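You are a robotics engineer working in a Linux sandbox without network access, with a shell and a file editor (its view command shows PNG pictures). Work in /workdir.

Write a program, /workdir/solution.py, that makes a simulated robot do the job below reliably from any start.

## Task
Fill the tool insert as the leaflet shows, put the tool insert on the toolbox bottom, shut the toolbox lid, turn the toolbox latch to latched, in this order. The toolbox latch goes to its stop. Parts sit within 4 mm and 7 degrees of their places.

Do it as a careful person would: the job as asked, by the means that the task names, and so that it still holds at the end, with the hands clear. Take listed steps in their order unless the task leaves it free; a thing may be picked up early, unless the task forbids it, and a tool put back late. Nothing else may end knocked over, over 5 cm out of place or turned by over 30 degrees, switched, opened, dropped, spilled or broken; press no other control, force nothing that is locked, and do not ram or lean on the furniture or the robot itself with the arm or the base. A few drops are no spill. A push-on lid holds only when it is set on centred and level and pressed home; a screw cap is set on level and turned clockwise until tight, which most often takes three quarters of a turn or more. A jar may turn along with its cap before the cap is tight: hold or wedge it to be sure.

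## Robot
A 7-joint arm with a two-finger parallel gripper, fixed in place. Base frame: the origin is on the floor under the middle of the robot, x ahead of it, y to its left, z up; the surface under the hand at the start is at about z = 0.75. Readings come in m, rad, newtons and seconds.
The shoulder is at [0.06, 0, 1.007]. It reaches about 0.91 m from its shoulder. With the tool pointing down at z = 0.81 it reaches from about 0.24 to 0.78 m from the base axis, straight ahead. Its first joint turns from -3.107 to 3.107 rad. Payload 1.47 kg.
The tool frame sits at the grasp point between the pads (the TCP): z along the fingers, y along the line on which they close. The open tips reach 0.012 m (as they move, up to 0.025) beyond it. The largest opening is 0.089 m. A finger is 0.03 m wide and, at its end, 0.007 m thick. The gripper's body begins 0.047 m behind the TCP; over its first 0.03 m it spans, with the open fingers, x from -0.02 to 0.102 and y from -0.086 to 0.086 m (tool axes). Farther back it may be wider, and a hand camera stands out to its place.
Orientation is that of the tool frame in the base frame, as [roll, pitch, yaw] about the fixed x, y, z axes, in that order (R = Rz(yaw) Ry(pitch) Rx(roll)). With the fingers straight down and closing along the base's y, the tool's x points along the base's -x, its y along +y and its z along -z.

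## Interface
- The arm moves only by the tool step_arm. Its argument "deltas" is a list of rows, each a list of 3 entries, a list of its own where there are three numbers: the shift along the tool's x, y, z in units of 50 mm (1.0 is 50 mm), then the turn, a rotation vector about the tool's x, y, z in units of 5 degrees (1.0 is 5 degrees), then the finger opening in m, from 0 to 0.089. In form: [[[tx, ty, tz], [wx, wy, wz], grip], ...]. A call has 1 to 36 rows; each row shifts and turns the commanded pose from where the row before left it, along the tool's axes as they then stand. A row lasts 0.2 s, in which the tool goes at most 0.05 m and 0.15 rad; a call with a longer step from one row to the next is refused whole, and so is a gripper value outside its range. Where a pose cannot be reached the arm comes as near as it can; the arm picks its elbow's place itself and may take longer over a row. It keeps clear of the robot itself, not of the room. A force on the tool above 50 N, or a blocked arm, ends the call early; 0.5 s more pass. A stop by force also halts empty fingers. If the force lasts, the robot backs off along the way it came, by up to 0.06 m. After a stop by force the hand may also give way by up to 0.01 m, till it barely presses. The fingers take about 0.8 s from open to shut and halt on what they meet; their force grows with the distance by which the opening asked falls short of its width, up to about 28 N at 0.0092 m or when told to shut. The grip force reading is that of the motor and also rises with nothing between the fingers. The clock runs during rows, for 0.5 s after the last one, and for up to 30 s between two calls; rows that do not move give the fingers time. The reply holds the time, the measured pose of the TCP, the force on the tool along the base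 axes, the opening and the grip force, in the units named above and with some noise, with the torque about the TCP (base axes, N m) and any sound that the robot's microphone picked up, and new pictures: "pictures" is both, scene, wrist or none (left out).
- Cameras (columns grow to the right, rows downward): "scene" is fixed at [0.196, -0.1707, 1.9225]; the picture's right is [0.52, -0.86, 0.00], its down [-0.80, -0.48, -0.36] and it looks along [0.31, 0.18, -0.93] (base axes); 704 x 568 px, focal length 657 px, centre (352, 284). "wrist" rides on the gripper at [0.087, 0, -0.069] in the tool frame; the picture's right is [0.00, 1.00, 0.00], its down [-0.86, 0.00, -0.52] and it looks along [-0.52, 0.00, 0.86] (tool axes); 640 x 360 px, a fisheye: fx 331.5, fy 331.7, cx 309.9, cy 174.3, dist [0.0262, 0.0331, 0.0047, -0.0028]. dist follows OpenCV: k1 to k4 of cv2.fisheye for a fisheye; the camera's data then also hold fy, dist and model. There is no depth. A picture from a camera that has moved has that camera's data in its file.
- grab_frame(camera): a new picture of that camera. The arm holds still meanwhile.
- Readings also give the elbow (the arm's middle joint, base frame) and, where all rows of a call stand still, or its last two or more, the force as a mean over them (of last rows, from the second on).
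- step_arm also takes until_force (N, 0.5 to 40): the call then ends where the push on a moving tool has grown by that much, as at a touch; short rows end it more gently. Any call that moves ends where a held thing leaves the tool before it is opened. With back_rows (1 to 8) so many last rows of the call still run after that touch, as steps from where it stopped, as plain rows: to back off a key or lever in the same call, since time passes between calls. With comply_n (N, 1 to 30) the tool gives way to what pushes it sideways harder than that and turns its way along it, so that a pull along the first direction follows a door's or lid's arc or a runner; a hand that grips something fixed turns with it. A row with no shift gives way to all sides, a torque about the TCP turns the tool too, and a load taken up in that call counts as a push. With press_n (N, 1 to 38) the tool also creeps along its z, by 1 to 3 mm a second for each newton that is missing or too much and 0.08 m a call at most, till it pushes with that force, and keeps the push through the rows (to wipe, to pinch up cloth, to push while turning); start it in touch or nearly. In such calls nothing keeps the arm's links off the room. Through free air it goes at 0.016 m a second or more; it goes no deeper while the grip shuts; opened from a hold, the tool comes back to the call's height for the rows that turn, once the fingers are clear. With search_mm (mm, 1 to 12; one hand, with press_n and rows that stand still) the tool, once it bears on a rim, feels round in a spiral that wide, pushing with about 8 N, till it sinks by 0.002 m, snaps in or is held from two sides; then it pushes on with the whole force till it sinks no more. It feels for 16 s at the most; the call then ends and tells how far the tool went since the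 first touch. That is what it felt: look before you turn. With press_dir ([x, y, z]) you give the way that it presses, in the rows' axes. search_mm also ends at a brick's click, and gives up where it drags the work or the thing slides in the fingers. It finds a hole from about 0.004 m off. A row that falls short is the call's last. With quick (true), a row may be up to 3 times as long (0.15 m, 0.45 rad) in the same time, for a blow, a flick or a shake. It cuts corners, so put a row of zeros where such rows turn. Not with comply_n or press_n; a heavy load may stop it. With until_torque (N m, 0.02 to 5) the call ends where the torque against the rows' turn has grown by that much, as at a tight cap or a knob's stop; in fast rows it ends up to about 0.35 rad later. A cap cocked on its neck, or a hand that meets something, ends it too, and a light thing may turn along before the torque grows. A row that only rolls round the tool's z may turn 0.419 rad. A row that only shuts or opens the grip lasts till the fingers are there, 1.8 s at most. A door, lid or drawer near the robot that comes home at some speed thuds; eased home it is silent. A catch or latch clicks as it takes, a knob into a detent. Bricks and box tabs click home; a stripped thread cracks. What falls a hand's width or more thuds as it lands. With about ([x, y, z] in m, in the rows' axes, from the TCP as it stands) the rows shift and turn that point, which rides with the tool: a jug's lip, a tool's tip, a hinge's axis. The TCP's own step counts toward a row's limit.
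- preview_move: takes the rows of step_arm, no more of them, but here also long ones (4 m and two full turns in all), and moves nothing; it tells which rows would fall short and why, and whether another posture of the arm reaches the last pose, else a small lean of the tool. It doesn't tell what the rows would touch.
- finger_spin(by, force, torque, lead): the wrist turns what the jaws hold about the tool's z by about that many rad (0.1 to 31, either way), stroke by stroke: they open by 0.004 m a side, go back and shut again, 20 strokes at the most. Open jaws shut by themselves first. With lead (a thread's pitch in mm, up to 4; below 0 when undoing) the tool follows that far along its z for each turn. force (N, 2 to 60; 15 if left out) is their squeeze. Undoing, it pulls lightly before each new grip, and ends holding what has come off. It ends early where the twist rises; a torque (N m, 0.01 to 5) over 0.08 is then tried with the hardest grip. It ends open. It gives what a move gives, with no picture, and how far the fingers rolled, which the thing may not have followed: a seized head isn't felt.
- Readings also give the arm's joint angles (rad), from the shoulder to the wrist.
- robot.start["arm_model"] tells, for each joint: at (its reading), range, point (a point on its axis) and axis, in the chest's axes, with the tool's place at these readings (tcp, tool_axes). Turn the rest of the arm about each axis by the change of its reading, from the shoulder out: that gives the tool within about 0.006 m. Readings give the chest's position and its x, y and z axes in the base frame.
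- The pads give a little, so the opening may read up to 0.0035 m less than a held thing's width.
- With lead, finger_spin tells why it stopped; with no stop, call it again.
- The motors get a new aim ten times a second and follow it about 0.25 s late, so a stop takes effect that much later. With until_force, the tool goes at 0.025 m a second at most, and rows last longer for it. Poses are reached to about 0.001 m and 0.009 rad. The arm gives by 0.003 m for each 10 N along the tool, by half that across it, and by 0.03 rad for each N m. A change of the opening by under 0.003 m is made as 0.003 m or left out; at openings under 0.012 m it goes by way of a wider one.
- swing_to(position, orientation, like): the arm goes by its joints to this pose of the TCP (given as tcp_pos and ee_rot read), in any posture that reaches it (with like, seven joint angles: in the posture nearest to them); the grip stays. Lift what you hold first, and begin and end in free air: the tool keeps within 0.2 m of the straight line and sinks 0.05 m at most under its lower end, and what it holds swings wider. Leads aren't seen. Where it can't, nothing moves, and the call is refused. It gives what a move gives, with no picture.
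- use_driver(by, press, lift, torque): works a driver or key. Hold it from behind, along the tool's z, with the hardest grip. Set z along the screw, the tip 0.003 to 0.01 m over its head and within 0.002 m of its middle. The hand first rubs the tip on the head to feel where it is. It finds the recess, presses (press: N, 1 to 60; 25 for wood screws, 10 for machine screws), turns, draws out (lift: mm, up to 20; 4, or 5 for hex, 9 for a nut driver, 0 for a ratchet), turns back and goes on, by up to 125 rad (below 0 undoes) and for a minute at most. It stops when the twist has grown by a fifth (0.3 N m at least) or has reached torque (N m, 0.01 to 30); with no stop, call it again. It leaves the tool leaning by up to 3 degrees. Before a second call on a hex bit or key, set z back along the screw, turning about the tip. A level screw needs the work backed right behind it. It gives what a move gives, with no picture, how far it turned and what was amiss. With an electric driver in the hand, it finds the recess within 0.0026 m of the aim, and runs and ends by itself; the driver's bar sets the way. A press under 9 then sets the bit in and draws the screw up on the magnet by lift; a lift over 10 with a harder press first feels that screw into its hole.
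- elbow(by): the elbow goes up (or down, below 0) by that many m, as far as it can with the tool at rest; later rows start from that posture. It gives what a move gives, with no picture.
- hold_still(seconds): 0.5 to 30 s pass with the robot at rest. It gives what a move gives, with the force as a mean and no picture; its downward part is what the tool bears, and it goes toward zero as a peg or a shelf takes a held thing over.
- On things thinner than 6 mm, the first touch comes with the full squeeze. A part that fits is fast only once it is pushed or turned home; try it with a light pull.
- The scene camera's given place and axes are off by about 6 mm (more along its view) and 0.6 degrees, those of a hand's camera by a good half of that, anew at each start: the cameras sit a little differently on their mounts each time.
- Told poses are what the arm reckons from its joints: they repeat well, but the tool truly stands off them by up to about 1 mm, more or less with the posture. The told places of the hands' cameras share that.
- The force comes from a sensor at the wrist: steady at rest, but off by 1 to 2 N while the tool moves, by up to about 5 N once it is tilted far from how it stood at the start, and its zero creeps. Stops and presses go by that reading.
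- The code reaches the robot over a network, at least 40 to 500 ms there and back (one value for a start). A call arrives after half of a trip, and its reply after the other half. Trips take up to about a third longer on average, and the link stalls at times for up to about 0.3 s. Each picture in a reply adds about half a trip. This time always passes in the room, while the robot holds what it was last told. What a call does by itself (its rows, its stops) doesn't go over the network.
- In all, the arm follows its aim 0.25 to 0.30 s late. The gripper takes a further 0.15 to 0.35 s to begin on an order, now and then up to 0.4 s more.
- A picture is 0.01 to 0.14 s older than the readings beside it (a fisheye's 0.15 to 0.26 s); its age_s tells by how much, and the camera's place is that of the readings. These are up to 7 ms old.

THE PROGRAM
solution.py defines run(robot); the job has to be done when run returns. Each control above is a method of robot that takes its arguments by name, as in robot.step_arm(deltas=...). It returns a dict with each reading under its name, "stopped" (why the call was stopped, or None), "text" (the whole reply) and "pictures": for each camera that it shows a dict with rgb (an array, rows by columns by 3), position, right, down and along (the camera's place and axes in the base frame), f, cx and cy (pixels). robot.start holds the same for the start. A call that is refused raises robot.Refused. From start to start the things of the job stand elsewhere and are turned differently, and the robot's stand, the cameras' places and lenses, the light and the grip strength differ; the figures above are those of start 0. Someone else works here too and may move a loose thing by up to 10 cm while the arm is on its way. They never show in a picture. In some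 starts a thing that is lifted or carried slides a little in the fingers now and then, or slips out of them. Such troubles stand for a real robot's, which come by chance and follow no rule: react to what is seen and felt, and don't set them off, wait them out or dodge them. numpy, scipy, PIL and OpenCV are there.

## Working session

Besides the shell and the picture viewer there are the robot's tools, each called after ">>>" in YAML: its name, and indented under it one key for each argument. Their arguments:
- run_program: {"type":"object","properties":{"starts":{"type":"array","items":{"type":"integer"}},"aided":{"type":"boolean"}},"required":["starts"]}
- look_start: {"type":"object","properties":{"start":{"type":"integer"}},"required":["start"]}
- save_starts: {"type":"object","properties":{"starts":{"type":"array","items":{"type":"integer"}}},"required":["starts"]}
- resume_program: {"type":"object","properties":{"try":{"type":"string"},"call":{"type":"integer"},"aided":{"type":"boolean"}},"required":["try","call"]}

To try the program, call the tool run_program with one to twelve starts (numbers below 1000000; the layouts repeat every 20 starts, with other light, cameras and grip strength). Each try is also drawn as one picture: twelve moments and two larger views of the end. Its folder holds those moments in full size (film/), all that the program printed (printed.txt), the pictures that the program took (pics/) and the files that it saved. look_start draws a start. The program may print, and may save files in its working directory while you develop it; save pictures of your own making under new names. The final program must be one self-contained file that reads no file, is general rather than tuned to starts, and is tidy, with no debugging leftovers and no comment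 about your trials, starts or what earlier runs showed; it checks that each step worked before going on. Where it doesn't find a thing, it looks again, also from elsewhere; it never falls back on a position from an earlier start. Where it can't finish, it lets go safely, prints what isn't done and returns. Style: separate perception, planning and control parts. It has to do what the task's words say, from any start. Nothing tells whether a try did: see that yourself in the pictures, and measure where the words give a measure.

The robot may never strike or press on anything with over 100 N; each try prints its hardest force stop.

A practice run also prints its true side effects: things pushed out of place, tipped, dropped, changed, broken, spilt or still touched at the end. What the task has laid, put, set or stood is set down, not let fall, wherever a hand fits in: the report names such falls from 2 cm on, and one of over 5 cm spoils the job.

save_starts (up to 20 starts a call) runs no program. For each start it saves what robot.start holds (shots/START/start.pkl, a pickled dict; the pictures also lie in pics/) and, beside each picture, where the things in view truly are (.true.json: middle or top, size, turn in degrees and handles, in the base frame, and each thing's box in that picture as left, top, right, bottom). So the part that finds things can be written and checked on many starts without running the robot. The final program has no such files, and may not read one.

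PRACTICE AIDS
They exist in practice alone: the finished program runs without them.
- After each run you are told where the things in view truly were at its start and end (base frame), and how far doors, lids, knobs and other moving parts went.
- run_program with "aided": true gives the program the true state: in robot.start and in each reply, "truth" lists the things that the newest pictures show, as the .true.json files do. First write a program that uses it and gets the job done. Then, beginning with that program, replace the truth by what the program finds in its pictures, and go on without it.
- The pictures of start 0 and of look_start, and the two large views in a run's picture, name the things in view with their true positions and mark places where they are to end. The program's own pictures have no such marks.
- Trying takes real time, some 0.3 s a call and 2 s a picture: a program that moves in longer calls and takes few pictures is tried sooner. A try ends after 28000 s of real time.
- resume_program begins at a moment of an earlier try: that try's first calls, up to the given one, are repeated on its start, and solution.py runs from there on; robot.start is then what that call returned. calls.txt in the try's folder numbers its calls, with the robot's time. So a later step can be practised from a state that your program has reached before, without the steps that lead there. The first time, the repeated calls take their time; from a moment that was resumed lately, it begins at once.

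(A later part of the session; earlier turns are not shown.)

View /workdir/v/a.png

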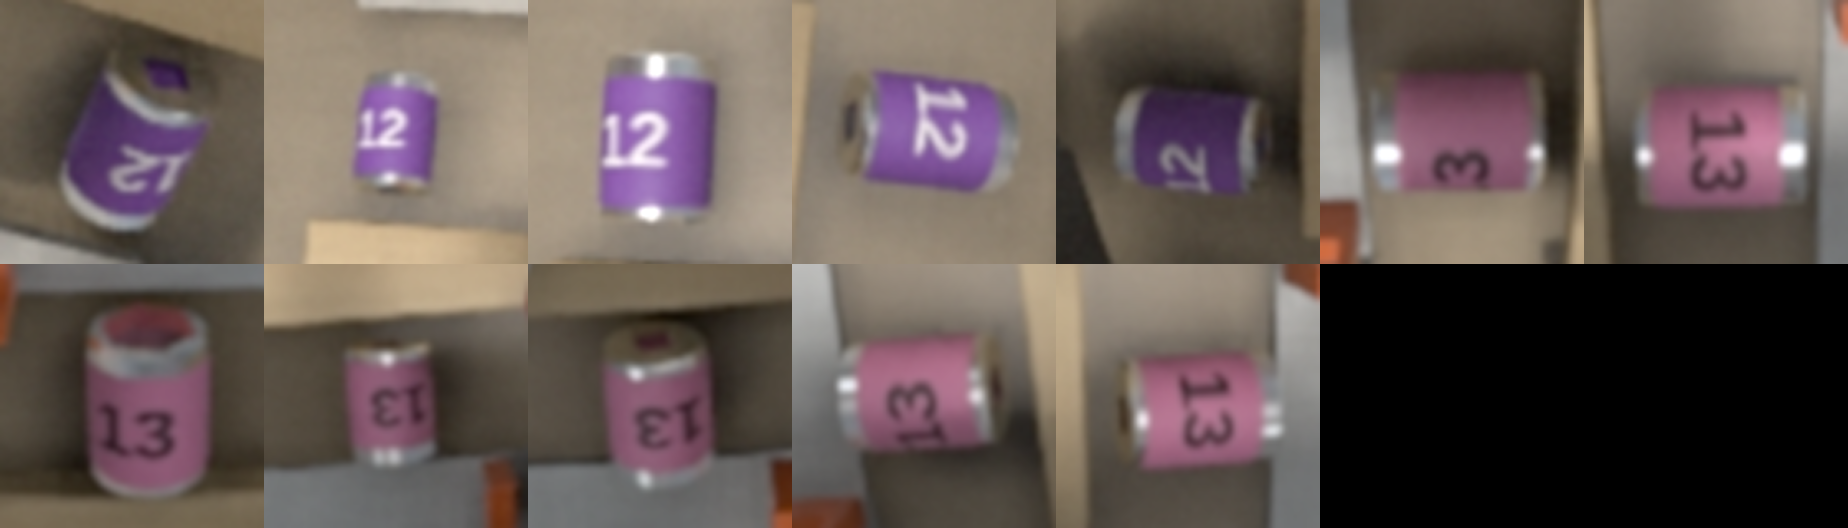

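```bash
cd /workdir && ls -la src dev && cat src/a_models.py
```

```text
dev:
total 512
drwxr-xr-x  2 agent agent   4096 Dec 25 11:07 .
drwxr-xr-x 11 agent agent   4096 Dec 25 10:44 ..
-rw-r--r--  1 agent agent 357858 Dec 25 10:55 S.pkl
-rw-r--r--  1 agent agent   1915 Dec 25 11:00 b2.py
-rw-r--r--  1 agent agent    725 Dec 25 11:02 b3.py
-rwxr-xr-x  1 agent agent    276 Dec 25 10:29 build.sh
-rw-r--r--  1 agent agent   2908 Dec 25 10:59 bundle.py
-rw-r--r--  1 agent agent   2123 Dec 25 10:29 c1.py
-rw-r--r--  1 agent agent   2481 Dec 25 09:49 cal1.py
-rw-r--r--  1 agent agent    272 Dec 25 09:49 cal10.npy
-rw-r--r--  1 agent agent   2232 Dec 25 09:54 cal2.py
-rw-r--r--  1 agent agent    272 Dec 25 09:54 cal9.npy
-rw-r--r--  1 agent agent   5085 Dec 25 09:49 cam.py
-rw-r--r--  1 agent agent   1154 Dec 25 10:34 data.py
-rw-r--r--  1 agent agent   1273 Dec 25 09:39 e1.py
-rw-r--r--  1 agent agent   1112 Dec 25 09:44 e2.py
-rw-r--r--  1 agent agent   1561 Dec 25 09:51 e3.py
-rw-r--r--  1 agent agent   1993 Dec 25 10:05 e4.py
-rw-r--r--  1 agent agent   1572 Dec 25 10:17 e5.py
-rw-r--r--  1 agent agent   3022 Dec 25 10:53 env.py
-rw-r--r--  1 agent agent    757 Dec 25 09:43 kin_test.py
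-rw-r--r--  1 agent agent    785 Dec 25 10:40 lay.py
-rw-r--r--  1 agent agent   2450 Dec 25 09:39 lib0.py
-rw-r--r--  1 agent agent   4715 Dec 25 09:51 lib1.py
-rw-r--r--  1 agent agent    626 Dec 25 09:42 mont.py
-rw-r--r--  1 agent agent    651 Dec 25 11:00 o1.txt
-rw-r--r--  1 agent agent   2561 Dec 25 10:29 rec.py
-rw-r--r--  1 agent agent   1267 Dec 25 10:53 refine.py
-rw-r--r--  1 agent agent    762 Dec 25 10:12 t1.py
-rw-r--r--  1 agent agent   1822 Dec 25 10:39 t2.py
-rw-r--r--  1 agent agent    208 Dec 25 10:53 t3.py
-rw-r--r--  1 agent agent    810 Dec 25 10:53 t4.py
-rw-r--r--  1 agent agent   2904 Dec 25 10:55 t5.py
-rw-r--r--  1 agent agent    898 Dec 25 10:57 t6.py
-rw-r--r--  1 agent agent    594 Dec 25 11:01 t7.py
-rw-r--r--  1 agent agent   1319 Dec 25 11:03 t8.py
-rw-r--r--  1 agent agent    397 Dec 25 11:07 t9.py
-rw-r--r--  1 agent agent   1367 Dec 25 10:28 tplan.py
-rw-r--r--  1 agent agent    772 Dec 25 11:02 truthlib.py

src:
total 60
drwxr-xr-x  2 agent agent  4096 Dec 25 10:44 .
drwxr-xr-x 11 agent agent  4096 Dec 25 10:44 ..
-rw-r--r--  1 agent agent 15660 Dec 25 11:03 a_models.py
-rw-r--r--  1 agent agent 14593 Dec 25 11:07 b_perception.py
-rw-r--r--  1 agent agent 15767 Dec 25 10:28 c_planning.py
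-rw-r--r--  1 agent agent  3081 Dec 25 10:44 d_control.py
"""Fill a tool insert, put it into the toolbox, shut the lid and latch it.

Lengths are in millimetres and angles in radians; poses are 4 x 4 matrices.
The file has five parts: models, perception, planning, control and the job.
"""
import itertools
from dataclasses import dataclass, field

import cv2
import numpy as np
from numpy.linalg import inv, norm
from scipy.spatial import ConvexHull
from scipy.spatial.distance import cdist
from scipy.spatial.transform import Rotation

# ======================================================================================
# Geometry and models of the things
# ======================================================================================

DEG = np.pi / 180
TABLE = 750.0
UP = np.array([0.0, 0.0, 1.0])


def frame(rotation=None, origin=(0, 0, 0)):
    pose = np.eye(4)
    if rotation is not None:
        pose[:3, :3] = rotation
    pose[:3, 3] = origin
    return pose


def shift(x=0.0, y=0.0, z=0.0):
    return frame(origin=(x, y, z))


def turn(x=0.0, y=0.0, z=0.0):
    """The rotation with this rotation vector."""
    return frame(cv2.Rodrigues(np.array([x, y, z], float))[0])


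def turn_vector(pose):
    return cv2.Rodrigues(pose[:3, :3].copy())[0].ravel()


def wrap(angle):
    return (angle + np.pi) % (2 * np.pi) - np.pi


def apply(pose, points):
    return np.asarray(points, float) @ pose[:3, :3].T + pose[:3, 3]


def unit(vectors):
    vectors = np.asarray(vectors, float)
    return vectors / (norm(vectors, axis=-1, keepdims=True) + 1e-12)


def heading_of(pose):
    return np.arctan2(pose[1, 0], pose[0, 0])


def rise_of(pose):
    """Angle of the pose's x axis over the horizontal."""
    return np.arcsin(np.clip(pose[2, 0], -1, 1))


def axis_pose(origin, heading, rise=0.0):
    """Pose with its x axis along this heading and rise, and a level y axis."""
    return shift(*origin) @ turn(z=heading) @ turn(y=-rise)


def hand_pose(heading=0.0, pitch=0.0, roll=0.0):
    """Fingers down with the camera toward the heading; pitch swings the fingers that way."""
    return turn(z=heading) @ turn(x=roll) @ turn(y=-pitch) @ np.diag([1.0, -1.0, -1.0, 1.0])


def box(x, y, z):
    """An axis-aligned box as its lower and upper corner."""
    return np.sort(np.array([x, y, z], float), axis=1).T


def corners(boxes):
    return np.array([c for b in boxes for c in itertools.product(*b.T)])


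def circle(count):
    angles = np.arange(count) * 2 * np.pi / count
    return np.c_[np.cos(angles), np.sin(angles), 0 * angles]


def lattice(x, y, z):
    return np.array(list(itertools.product(x, y, z)), float)


def rounded_outline(x, y, z, radius):
    """Points round a level rectangle with rounded corners."""
    ways = circle(16) @ turn(z=1e-3)[:3, :3]
    return np.c_[np.where(ways[:, 0] > 0, x[1] - radius, x[0] + radius),
                 np.where(ways[:, 1] > 0, y[1] - radius, y[0] + radius), np.full(16, z)] + radius * ways


# Colours as they look once the table is balanced to "wood". Bare metal has none of its own.
COLOURS = {name: np.array(rgb, float) for name, rgb in {
    "metal": (0, 0, 0), "wood": (.58, .51, .41), "board": (.66, .54, .37), "white": (.74, .73, .71),
    "black": (.10, .11, .12), "lid": (.38, .09, .07), "navy": (.12, .13, .29), "blue": (.11, .20, .46),
    "orange": (.64, .27, .15), "amber": (.56, .28, .14), "green": (.15, .36, .19), "yellow": (.56, .44, .12),
    "red": (.48, .16, .15), "pink": (.58, .32, .42), "purple": (.29, .17, .41),
}.items()}

# Colours between grey and wood: their ranges of warmth and of brightness, and how vivid they get.
PLAIN_COLOURS = {"wood": ((0.14, 0.5), (-2.4, 1), 0.05), "board": ((0.28, 0.5), (-2, 1), 0.06),
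                 "white": ((-0.1, 0.125), (-1.45, 1), 0.06), "black": ((-0.3, 0.14), (-9, -1.25), 0.18)}


class Piece:
    """A convex piece of a thing. One without a colour shows no edges; a hollow one hides nothing."""

    def __init__(self, vertices, colour=None, hollow=False):
        hull = ConvexHull(vertices)
        self.vertices, self.colour, self.hollow = hull.points[hull.vertices], colour, hollow
        self.planes = np.unique(hull.equations.round(3), axis=0)

    def crossing(self, points, rays):
        """How far along each ray the piece ends, or minus infinity where the ray's line misses it."""
        rates = rays @ self.planes[:, :3].T + 1e-9
        reach = -(points @ self.planes[:, :3].T + self.planes[:, 3]) / rates
        enters, leaves = np.where(rates < 0, reach, -np.inf).max(axis=1), np.where(rates > 0, reach, np.inf).min(axis=1)
        return np.where((leaves > enters) & (not self.hollow), leaves, -np.inf)


def blocks(*boxes, colour=None):
    return [Piece(corners([b]), colour) for b in boxes]


@dataclass(eq=False)
class Thing:
    name: str
    pieces: list
    probes: list = ()       # (colour, weight, points): where its colours are, or with a weight under 0 are not
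    rests: list = (shift(z=TABLE),)     # the ways it can lie, at the base's origin
    marks: list = ()        # (colour, points, tangents, outward): further edges on it
    leeway: tuple = (20, 20, 0.3, 0, 0, 0.3)

    def __post_init__(self):
        self.vertices = np.vstack([piece.vertices for piece in self.pieces])


@dataclass(eq=False)
class Part(Thing):
    """A turned part. Its x axis runs from handle to tip, or from drive end to hex end."""
    profile: np.ndarray = None      # rows of (x, radius)
    seat: np.ndarray = None         # its place in the insert's frame
    grip_at: float = 0.0            # where on the axis the fingers take it
    width: float = 0.0              # how wide it is there
    is_socket: bool = False

    def radius(self, x):
        return np.interp(x, *self.profile.T)


def turned_pieces(sections):
    ring = np.roll(circle(20), 1, axis=1)
    return [Piece(np.vstack([(x, 0, 0) + r * ring for x, r in ends]), colour)
            for colour, profile in sections for ends in zip(profile, profile[1:])]


def screwdriver(name, sections, seat, grip_at, width, height, rise):
    colour, handle = max(sections, key=lambda section: max(r for _, r in section[1]))
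    profile = np.vstack([section[1] for section in sections])
    along = np.linspace(handle[0][0] + 8, handle[-1][0] - 8, 7)
    beside = np.r_[lattice(along[::2], np.array([-1, 1]) * (width / 2 + 6), [0]), [(profile[0, 0] - 8, 0, 0)]]
    probes = [(colour, 1.0, lattice(along, [0], [0])), (colour, -1.0, beside), ("wood", 0.2, beside),
              ("wood", -0.3, lattice(np.linspace(15, 60, 4), [0], [0])),
              ("wood", 0.3, lattice(np.linspace(25, 60, 2), (-8, 8), [0]))]
    rests = [axis_pose((0, 0, TABLE + height), 0.0, rise), shift(z=TABLE + 22)]
    return Part(name, turned_pieces(sections), probes, rests, profile=profile,
                seat=axis_pose((*seat[:2], 15.0), seat[2]), grip_at=grip_at, width=width)


def socket(colour, size, peg, P=dict(dr=0.0, lo=-10.8, hi=9.7, hexr=-0.2, face=0.45, top=12.7)):
    diameter = size + 5.0
    r, sleeve = diameter / 2, colour.replace("white", "metal")
    sections = [(None, ((-12.5, r - 1), (P['lo'], r - 0.4))), (sleeve, ((P['lo'], r + P['dr']), (P['hi'], r + P['dr']))),
                (None, ((P['hi'], r - 0.3), (P['hi'] + 1, r + 0.2), (P['top'], r - 0.5)))]
    ring, axis = np.roll(circle(36), 1, axis=1), np.array([1.0, 0, 0])
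    marks = [(sleeve, P['hi'] * axis + (r + P['dr']) * ring, np.cross(axis, ring), axis),
             (sleeve, P['top'] * axis + (0.525 * size + P['hexr']) * ring, np.cross(axis, ring), ring),
             ("metal", P['top'] * axis + (r - P['face']) * ring, np.cross(axis, ring), ring)]
    around = np.roll(circle(8), 1, axis=1) * (r + 12)
    probes = [(colour, 1.0, lattice((-9, -3, 3), [0], [0])), (colour, -0.3, around), ("wood", 0.1, around)]
    rests = [axis_pose((0, 0, TABLE + base + height), 0.0, rise)
             for base in (BOARD_TOP, 0) for height, rise in ((12.5, np.pi / 2), (r, 0))]
    return Part(colour + " socket", turned_pieces(sections), probes, rests, marks,
                profile=np.array([(-12.5, r), (12.5, r)]),
                seat=axis_pose((*peg, 13.2), 0.0, np.pi / 2), grip_at=7.5, width=diameter, is_socket=True)


BOARD_TOP = 9.0

# The parts in the order of the leaflet. The insert's frame lies in the middle of its plate's
# top, with x toward the pegs.
SCREWDRIVERS = (
    screwdriver("big cross-head screwdriver",
                [("navy", ((-82, 2.5), (-79.9, 7.4), (-77.5, 10.2), (-71.3, 12.7), (-39.7, 13.2), (-19.7, 10.6),
                           (-10, 8.7), (-3, 9.1), (2.5, 10.7), (6.5, 9.8))),
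                 ("metal", ((6.5, 2.4), (79.3, 2.2)))],
                (-30.9, -33.3, 0.0), -38.0, 28.0, 10.3, -3 * DEG),
    screwdriver("slim flat screwdriver",
                [("black", ((-68, 2.4), (-66.2, 4.7), (-63.2, 5.6), (-24.1, 5.5), (-17.7, 3.3), (-11.9, 5.4),
                            (-8.3, 4.5))),
                 ("black", ((-8.3, 1.4), (54.7, 1.4))), ("metal", ((54.7, 1.7), (67.4, 2.0)))],
                (-42.75, 19.0, 0.0), -36.0, 12.0, 5.4, 0.0),
    screwdriver("slim cross-head screwdriver",
                [("orange", ((-67.8, 2.8), (-65.8, 4.9), (-62.9, 5.7), (-24.1, 5.6), (-17.5, 3.4), (-11.9, 5.6),
                             (-8.1, 4.6))),
                 ("metal", ((-8.1, 1.4), (68, 1.3)))],
                (-19.4, 40.5, np.pi), -36.0, 12.0, 5.3, -2.9 * DEG),
    screwdriver("mains tester",
                [("amber", ((-68.9, 2.8), (-66.8, 5.8), (-59.7, 6.1))),
                 ("blue", ((-59.7, 5.6), (-54.8, 7.1), (-20.1, 7.1), (-10.9, 4.5), (-2.4, 6.1), (4.3, 3.6),
                           (49.3, 3), (52.4, 1.5))),
                 ("metal", ((52.4, 1.5), (68.4, 1.3)))],
                (-19.75, -2.8, np.pi), -27.0, 15.0, 6.5, -2.1 * DEG),
)
SOCKETS = (
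    socket("green", 10, (69.3, -33.0)), socket("yellow", 8, (69.3, 0.0)), socket("red", 7, (69.3, 33.0)),
    socket("pink", 13, (99.3, -33.0)), socket("purple", 12, (99.3, 0.0)), socket("white", 11, (99.3, 33.0)),
)
PARTS = SCREWDRIVERS + SOCKETS

PLATE = box((-115.5, 114), (-50.5, 50.5), (-3.5, 0))
HANDLE = box((47.3, 59.3), (-16, 16), (42, 60.5))
WALLS = (HANDLE, box((50.5, 55.5), (-16, 16), (0, 42)), box((50.5, 55.5), (-50.5, 50.5), (0, 20)),
         box((-115.5, -112.3), (-50.5, 50.5), (0, 18)))
CRADLES = {
    "navy": (box((-93, -88), (-50, -16.3), (0, 19.5)), box((13.3, 18.6), (-39.1, -27.4), (0, 20.5))),
    "black": (box((-103, -98), (10, 28), (0, 19)), box((-7.6, -2.4), (14.3, 23.9), (0, 19.6)),
              box((26.6, 29.3), (14.9, 23.2), (0, 16.5))),
    "orange": (box((36.5, 41.7), (31.2, 49.4), (0, 18.6)), box((-58.8, -53.6), (35.4, 45.1), (0, 19.7)),
               box((-92.5, -89.5), (36.3, 44.2), (0, 17))),
    "blue": (box((25.5, 30.5), (-13.7, 7.9), (0, 19.5)), box((-62.7, -57.5), (-9.3, 3.5), (0, 20)),
             box((-93.7, -90.3), (-7, 1.4), (0, 16.8))),
}
INSERT_BOXES = WALLS + sum(CRADLES.values(), ())


def straight_mark(colour, start, end, outward):
    way = np.subtract(end, start)
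    return colour, np.linspace(start, end, int(norm(way) / 6) + 2), unit(way), outward


def tool_insert():
    discs = {part.pieces[1].colour: part.seat[:3, 3] * (1, 1, 0) + 0.7 * UP for part in SOCKETS[:5]}
    ring = circle(30)
    marks = [(colour, centre + 12.5 * ring, np.cross(UP, ring), ring) for colour, centre in discs.items()]
    probes = [(colour, 1.0, centre + 8 * circle(4)) for colour, centre in discs.items()]
    probes.append(("white", 0.5, lattice((-75, -35, 5), (-42, -18, 30), [0.7])))
    pieces = blocks(PLATE, colour="white") + blocks(*WALLS)
    for colour, boxes in CRADLES.items():
        pieces += blocks(*boxes, colour=colour)
    return Thing("tool insert", pieces, probes, [shift(z=TABLE + 3.5)], marks)


INSERT = tool_insert()

BOARD = Thing("board", blocks(box((-50, 50), (-65, 65), (0, BOARD_TOP)), colour="board"),
              [("board", 1.0, lattice((-44, 0, 44), (-59, -20, 20, 59), [BOARD_TOP])),
               ("board", -0.7, np.r_[lattice((-58, 58), (-50, 0, 50), [BOARD_TOP]),
                                     lattice((-35, 0, 35), (-73, 73), [BOARD_TOP])])])

LEAFLET_LEAN = turn(y=-60 * DEG)
LEAFLET_CARD = box((0, 297), (-210, 210), (-1, 1))
LEAFLET = Thing("leaflet", [Piece(apply(LEAFLET_LEAN, corners([LEAFLET_CARD])), "white")],
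                [("white", 1.0, apply(LEAFLET_LEAN, lattice((8, 50), np.linspace(-200, 200, 9), [0]))),
                 ("wood", 2.0, np.r_[lattice([-12], np.linspace(-200, 200, 9), [0]), lattice([0], (-225, 225), [0])])])

# The toolbox's frame lies on the table under the middle of its free bottom, with x toward the hinge.
BOX_FLOOR = 4.0
BOX_BODY = box((-61.8, 80), (-138.4, 138.4), (0, 95))
HINGE = (85.5, 0.0, 95.0)
LATCH_PIVOT = (-65.0, 0.0, 78.0)
LID_OPEN = 120 * DEG
LID_BODY = box((-147.3, -5.5), (-137.3, 137.3), (0, 45))
OPEN_TRAY = box((52, 120), (-130, 130), (100, 134))


def lid_pose(angle):
    """The lid's frame, on the hinge, in the toolbox's frame."""
    return shift(*HINGE) @ turn(y=angle)


def toolbox(lid_angle, P=dict(rx=-60.4, ry=139.1, rr=13.5, lx=-149.4, ly=138.6, lr=14, mx=-147.3, my=137.3, mz=15, tx=-138, ty=128, tz=45, fx0=-48.9, fy=124.4, tab=-154.8, tabw=16.6, tab0=-4, tab1=5)):
    def shell(*levels):
        return np.vstack([rounded_outline(x, (-y, y), z, radius) for x, y, z, radius in levels])

    rim = shell(((P['rx'], 80), P['ry'], 85, P['rr']), ((P['rx'], 80), P['ry'], 95, P['rr']))
    lid = shell(((P['lx'], -5.5), P['ly'], 0, P['lr']), ((P['mx'], -5.5), P['my'], P['mz'], P['lr']), ((P['tx'], -14), P['ty'], P['tz'], 16))
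    tab = corners([box((P['tab'], -146), (-P['tabw'], P['tabw']), (P['tab0'], P['tab1']))])
    pieces = [Piece(rim, "black", hollow=True)] + [Piece(apply(lid_pose(lid_angle), v), "lid") for v in (lid, tab)]
    pieces += blocks(box((-82, -61), (-20, 20), (44, 84)), box((-58, -53), (-130, 130), (0, 94)),
                     *(box((-55, 76), (side * 128, side * 134), (0, 94)) for side in (1, -1)))
    across = np.linspace(-120, 120, 5)
    marks = []
    if lid_angle:
        pieces += blocks(box((52, 125), (-142, 142), (95, 134)))
        marks = [straight_mark("white", (x, -110, BOX_FLOOR), (x, 110, BOX_FLOOR), (np.sign(x), 0, 0)) for x in (P['fx0'],)]
        marks += [straight_mark("white", (-40, y, BOX_FLOOR), (58, y, BOX_FLOOR), (0, np.sign(y), 0)) for y in (-P['fy'], P['fy'])]
        probes = [("black", 1.0, lattice((-48, 0, 50), across, [95])),
                  ("lid", 1.5, apply(lid_pose(lid_angle), lattice([-125], across, [20])))]
    else:
        pieces += blocks(box((-10, 30), (-70, 70), (135, 152)))
        probes = [("lid", 1.0, lattice((-40, 55), across, [135]))]
    probes.append(("wood", 1.0, np.r_[lattice([-85], across[[0, 1, 3, 4]], [50]), lattice((-40, 20), (-160, 160), [95])]))
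    return Thing("toolbox", pieces, probes, marks=marks)


OPEN_TOOLBOX, SHUT_TOOLBOX = toolbox(LID_OPEN), toolbox(0.0)

CAMERA_AT = np.array([87.0, 0.0, -69.0])
CAMERA_LOOKS = unit([-0.52, 0.0, 0.86])


def finger_tip(gap):
    """How far the finger tips reach beyond the TCP at this opening."""
    return 25.0 - max(gap / 2 - 6.0, 0.0) ** 2 / 114.0


def finger_boxes(gap):
    tip, inner = finger_tip(gap), gap / 2
    steps = ((7.0, tip), (12.5, tip - 10), (32.0, tip - 37), (52.0, tip - 53))
    return [box((-15.5, 15.5), (side * inner, side * (inner + thick)), (-80, end))
            for thick, end in steps for side in (1, -1)]


def hand_boxes(gap):
    return finger_boxes(gap) + [box((-37, 37), (-51, 51), (-150, -47)),
                                box((30, 106), (-22, 22), (-150, -63)),
                                box((-56, -33), (-20, 20), (-150, -82))]
```

```bash
cd /workdir && cat src/b_perception.py
```

```text
# ======================================================================================
# Perception: a coarse search by colour, then a fit of the thing's outline to the edges
# ======================================================================================

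class Camera:
    """What is learnt about the wrist camera: how it sits on its mount, and its colour cast."""

    def __init__(self):
        self.mount = np.eye(4)
        self.gains = np.ones(3, np.float32)

    def balance(self, pictures):
        """Set the colour gains so that the table, which fills most of the pictures, looks like wood."""
        pixels = np.vstack([p["rgb"][::4, ::4].reshape(-1, 3) for p in pictures]) + 1.0
        pixels = pixels[pixels.sum(axis=1) > np.median(pixels.sum(axis=1)) * 0.8]
        gains = COLOURS["wood"] / np.median(pixels / pixels[:, 1:2], axis=0)
        self.gains = (gains / gains[1]).astype(np.float32)


def tint(rgb):
    """Two coordinates of colour that don't change with the light's strength, and the brightness."""
    axes = np.array([[0.707, -0.707, 0], [0.408, 0.408, -0.816], [0.333, 0.333, 0.333]], np.float32)
    return np.log(rgb + 0.04) @ axes.T


def between(values, low, high, soft):
    return np.clip(np.minimum(values - low, high - values) / soft + 0.5, 0, 1)


def colour_chance(tints, colour):
    """How well the tints suit this colour, which glare may pale and the wood around may bleed into."""
    hues, wood = tints[..., :2], tint(COLOURS["wood"])[:2]
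    warmth = hues @ unit(wood)
    vividness = norm(hues - np.clip(warmth, 0, 0.4)[..., None] * unit(wood), axis=-1)
    if colour in PLAIN_COLOURS:
        warm, bright, vivid = PLAIN_COLOURS[colour]
        return between(warmth, *warm, 0.05) * between(tints[..., 2], *bright, 0.3) * between(vividness, -1, vivid, 0.04)
    pure, near = tint(COLOURS[colour])[:2], 0.0
    for base in (0 * wood, 0.5 * wood, wood):
        share = np.clip((hues - base) @ (pure - base) / norm(pure - base) ** 2, 0, 1.7)
        off = norm(hues - base - share[..., None] * (pure - base), axis=-1)
        near = np.maximum(near, np.exp(-0.5 * (off / (0.025 + 0.08 * share * norm(pure))) ** 2))
    return near * between(vividness, 0.1, 9, 0.1)


class View:
    """A picture of the wrist camera, with the hand's pose and opening at that time."""

    def __init__(self, picture, camera, hand, gap):
        self.camera, self.hand = camera, hand
        self.fingers = Thing("fingers", blocks(*(b + [[-1, -0.6, 0], [1, 0.6, 1]] for b in finger_boxes(gap)[:6])))
        axes = Rotation.from_matrix(np.transpose([picture["right"], picture["down"], picture["along"]]))
        self.told = frame(axes.as_matrix(), 1000 * np.array(picture["position"]))
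        self.focal = np.array([picture["f"], picture.get("fy", picture["f"])])
        self.centre = np.array([picture["cx"], picture["cy"]])
        self.distortion = np.r_[1.0, picture["dist"]]
        image = cv2.GaussianBlur(picture["rgb"].astype(np.float32), (0, 0), 0.7) * camera.gains
        self.image = image * float(COLOURS["wood"][1] / np.percentile(image[::4, ::4, 1], 65))
        self.size = np.array(image.shape[1::-1])
        self._chances = {}

    @property
    def pose(self):
        return self.told @ self.camera.mount

    @property
    def eye(self):
        return self.pose[:3, 3]

    def project(self, points):
        local = apply(inv(self.pose), points)
        off_axis = np.hypot(local[..., :1], local[..., 1:2]) + 1e-9
        angle = np.arctan2(off_axis, local[..., 2:])
        bent = angle * np.polyval(self.distortion[::-1], np.minimum(angle, 1.3) ** 2)
        return self.centre + self.focal * local[..., :2] * bent / off_axis

    def sample(self, pixels, image=None):
        image = self.image if image is None else image
        return cv2.remap(image, pixels.astype(np.float32), None, cv2.INTER_LINEAR)

    def chance(self, colour):
        """For each pixel, the chance that it has this colour."""
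        if colour not in self._chances:
            self._chances[colour] = colour_chance(tint(self.image), colour).astype(np.float32)
        return self._chances[colour]

    def shows(self, points, known=()):
        """Which points lie in the picture, and behind neither the fingers nor the known (thing, pose)."""
        pixels = self.project(points)
        seen = ((pixels > 5) & (pixels < self.size - 6)).all(axis=-1)
        for thing, pose in [(self.fingers, self.hand), *known]:
            seen[seen] = ~hides(thing, apply(inv(pose), points[seen]), apply(inv(pose), self.eye))
        return seen

    def uncovered(self, known=()):
        """A picture that is 0 where the fingers or the known (thing, pose) are, else 1."""
        mask = np.ones(self.image.shape[:2], np.float32)
        for thing, pose in [(self.fingers, self.hand), *known]:
            for piece in thing.pieces:
                points = apply(pose, silhouette(piece, apply(inv(pose), self.eye), 0.02)[0])
                points = points[apply(inv(self.pose), points)[:, 2] > 0]
                if len(points) > 2:
                    cv2.fillPoly(mask, [self.project(points).round().astype(np.int32)], 0.0)
        return mask


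def hides(thing, points, eye):
    """Which points the thing hides from the eye; all in the thing's frame."""
    rays = unit(eye - points)
    centre = thing.vertices.mean(axis=0)
    hidden = norm(np.cross(centre - points, rays), axis=1) < norm(thing.vertices - centre, axis=1).max()
    if hidden.any():
        hidden[hidden] = np.any([piece.crossing(points[hidden], rays[hidden]) > 1.0 for piece in thing.pieces], axis=0)
    return hidden


def silhouette(piece, eye, spacing):
    """Points on the piece's contour at about this angle apart, its direction there, and the way out."""
    rays = piece.vertices - eye
    ahead = unit(unit(rays).mean(axis=0))
    right = unit(np.cross(ahead, (0.36, 0.48, 0.8)))
    flat = rays @ np.c_[right, np.cross(ahead, right)] / np.maximum(rays @ ahead, 1e-3)[:, None]
    ring = cv2.convexHull(flat.astype(np.float32), returnPoints=False)[:, 0]
    ring = np.r_[ring, ring[0]]
    walked = np.r_[0, np.cumsum(norm(np.diff(unit(rays[ring]), axis=0), axis=1))]
    count = int(walked[-1] / spacing) + 4
    side, share = np.divmod(np.interp((np.arange(count) + 0.5) * walked[-1] / count, walked, range(len(ring))), 1)
    starts, ways = piece.vertices[ring[side.astype(int)]], np.diff(piece.vertices[ring], axis=0)[side.astype(int)]
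    points = starts + share[:, None] * ways
    return points, unit(ways), unit(np.cross(ways, points - eye))


def outline_of(thing, eye):
    """The edges that the thing shows to an eye in its frame.

    Each sample holds a point, the edge's direction, the way out, and the colour inside the edge.
    """
    spacing = np.clip(np.ptp(thing.vertices, axis=0).max() / norm(eye) / 30, 0.006, 0.016)
    edges = [(piece.colour, *silhouette(piece, eye, spacing)) for piece in thing.pieces if piece.colour]
    contours = sum(len(edge[1]) for edge in edges)
    outline = np.vstack([np.stack(np.broadcast_arrays(*edge, COLOURS[colour]), axis=1)
                         for colour, *edge in [*edges, *thing.marks]])
    beside = outline[:, 0] + 0.25 * outline[:, 2]
    rays = unit(eye - beside)
    keep = np.ones(len(outline), bool)
    for piece in thing.pieces:
        depth = piece.crossing(beside, rays)
        keep &= depth < 1.0
        if piece.colour:
            seam = np.isfinite(depth) & (outline[:, 3] == COLOURS[piece.colour]).all(axis=1)
            keep[:contours] &= ~seam[:contours]
    return outline[keep]


def visible_outline(thing, pose, view, known):
    outline = outline_of(thing, apply(inv(pose), view.eye))
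    outline[:, :3] = outline[:, :3] @ pose[:3, :3].T
    outline[:, 0] += pose[:3, 3]
    return outline[view.shows(outline[:, 0], known)]


def find_edges(view, outline, reach):
    """Search across each sample for the step from its colour to the background.

    Returns the normals in the picture, the distances to the steps in pixels, and which were found.
    """
    points, tangents, outward, colours = outline.transpose(1, 0, 2)
    pixels = view.project(points)
    along = unit(view.project(points + 0.1 * tangents) - pixels)
    normals = along[:, ::-1] * (1, -1)
    normals *= np.sign(np.sum(normals * (view.project(points + 0.1 * outward) - pixels), axis=1))[:, None]
    steps = np.arange(-reach - 1, reach + 1.01, 0.5)
    lines = pixels[:, None] + steps[:, None] * normals[:, None]
    profiles = np.mean([view.sample(np.clip(lines + side * along[:, None], 0, view.size - 1))
                        for side in (-1, 0, 1)], axis=0)
    inside, background = profiles[:, max(0, len(steps) // 2 - 5)], profiles[:, -1]
    lighting = inside.sum(axis=1, keepdims=True) / (colours.sum(axis=1, keepdims=True) + 1e-6)
    lit = colours * np.where(np.ptp(colours, axis=1, keepdims=True) > 0.12, lighting, 1.0)
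    hue = lit - unit(background) * np.sum(lit * unit(background), axis=1, keepdims=True)
    contrast = unit(0.75 * hue + 0.25 * (lit - background))
    drops = profiles[:, :-2] - profiles[:, 2:]
    strength = np.where(colours.any(axis=1)[:, None], np.einsum("nsc,nc->ns", drops, contrast),
                        0.6 * norm(drops, axis=2))
    strength /= profiles.mean(axis=(1, 2))[:, None] + 0.05
    before, here, after = strength[:, :-2], strength[:, 1:-1], strength[:, 2:]
    peaks = np.where((here > before) & (here >= after), here, 0) * np.exp(-(steps[2:-2] / reach) ** 2)
    best = np.arange(len(peaks)), peaks.argmax(axis=1)
    bend = np.minimum(before[best] - 2 * here[best] + after[best], -1e-9)
    offsets = steps[2:-2][best[1]] + 0.25 * np.clip((before[best] - after[best]) / bend, -2, 2)
    return normals, offsets, peaks[best] > 0.035


@dataclass
class Fit:
    pose: np.ndarray
    support: list           # for each view, the share of the visible outline that lies on edges
    samples: int

    def holds(self, least=0.55):
        return self.samples >= 16 and min(self.support) >= least


def twist_rows(gradients, points, pose):
    """How the distances in the picture change with a small shift and turn of this frame."""
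    gradients = gradients @ pose[:3, :3]
    return np.c_[gradients, np.cross(apply(inv(pose), points), gradients)]


def fit_outline(thing, guess, views, leeway, reach=8.0, known=(), mount_leeway=(0,) * 6):
    """Move the thing from the guess until its outline lies on the edges of the views.

    `leeway` tells how far it may be expected to shift along and turn about its own axes.
    With `mount_leeway`, the camera's mount is corrected along with it.
    """
    camera, pose = views[0].camera, guess
    stiffness = 1 / np.maximum(np.r_[leeway, mount_leeway], 1e-6) ** 2
    moved = np.zeros(12)
    support, count = [0.0], 0
    for reach in np.r_[np.geomspace(reach, 2.0, 6), 2.0, 2.0]:
        rows, misses, support, count = [np.zeros((0, 12))], [np.zeros(0)], [], 0
        for view in views:
            outline = visible_outline(thing, pose, view, known)
            if len(outline) < 6:
                support.append(0.0)
                continue
            normals, offsets, found = find_edges(view, outline, reach)
            points = outline[found, 0]
            slopes = view.project(points + 0.1 * np.eye(3)[:, None]) - view.project(points)
            gradients = np.einsum("anp,np->na", slopes, normals[found]) / 0.1
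            rows.append(np.c_[twist_rows(gradients, points, pose), -twist_rows(gradients, points, view.pose)])
            misses.append(offsets[found])
            support.append(np.mean(found & (np.abs(offsets) < 1.2)))
            count += len(outline)
        rows, misses = np.vstack(rows), np.concatenate(misses)
        step = np.zeros(12)
        for spread in np.geomspace(reach, max(0.4, reach / 5), 6):
            weights = 0.5 / (1 + ((misses - rows @ step) / spread) ** 2)
            step = np.linalg.solve(rows.T * weights @ rows + np.diag(stiffness),
                                   rows.T @ (weights * misses) - stiffness * moved)
        moved += step
        pose = pose @ shift(*step[:3]) @ turn(*step[3:6])
        camera.mount = camera.mount @ shift(*step[6:9]) @ turn(*step[9:])
    return Fit(pose, support, count)


def search(thing, rest, views, area, cell, known=(), count=3):
    """The poses in this area, resting so, at which the thing's colours suit the views best, with their scores."""
    margin = int(max(norm(points, axis=1).max() for _, _, points in thing.probes) / cell) + 2
    xs, ys = (np.arange(low - margin * cell, high + margin * cell, cell) for low, high in area.T[:2])
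    ground = np.stack(np.broadcast_arrays(xs[:, None], ys, 0.0), axis=-1)
    masks = [view.uncovered(known) for view in views]
    pixels, maps, probes = {}, {}, []
    for colour, weight, points in thing.probes:
        for point in apply(rest, points):
            level = 4 * round(point[2] / 4)
            if level not in pixels:
                pixels[level] = [view.project(ground + level * UP).astype(np.float32) for view in views]
            if (colour, level) not in maps:
                seen = sum(view.sample(at, mask) for view, at, mask in zip(views, pixels[level], masks))
                votes = sum(view.sample(at, mask * view.chance(colour))
                            for view, at, mask in zip(views, pixels[level], masks))
                maps[colour, level] = (votes + 0.02) / (seen + 0.06)
            probes.append((maps[colour, level], weight, point))
    shape = len(xs) - 2 * margin, len(ys) - 2 * margin
    headings = [0.0] if rest[2, 0] > 0.9 else np.linspace(0, 2 * np.pi, min(max(4 * margin, 24), 120), endpoint=False)
    best, best_heading = np.full(shape, -np.inf, np.float32), np.zeros(shape)
    for heading in headings:
        score, spin = np.zeros(shape, np.float32), turn(z=heading)
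        for votes, weight, point in probes:
            i, j = margin + np.round(apply(spin, point)[:2] / cell).astype(int)
            score += np.float32(weight) * votes[i:i + shape[0], j:j + shape[1]]
        best_heading[score > best] = heading
        best = np.maximum(best, score)
    best = best / sum(max(weight, 0) for _, weight, _ in probes)
    found, apart = [], max(2, int(10 / cell), margin // 4)
    for _ in range(count):
        i, j = np.unravel_index(cv2.GaussianBlur(best, (0, 0), 0.6).argmax(), shape)
        found.append((best[i, j], shift(xs[margin + i], ys[margin + j]) @ turn(z=best_heading[i, j]) @ rest))
        best[max(i - apart, 0):i + apart, max(j - apart, 0):j + apart] = -1
    return found
```

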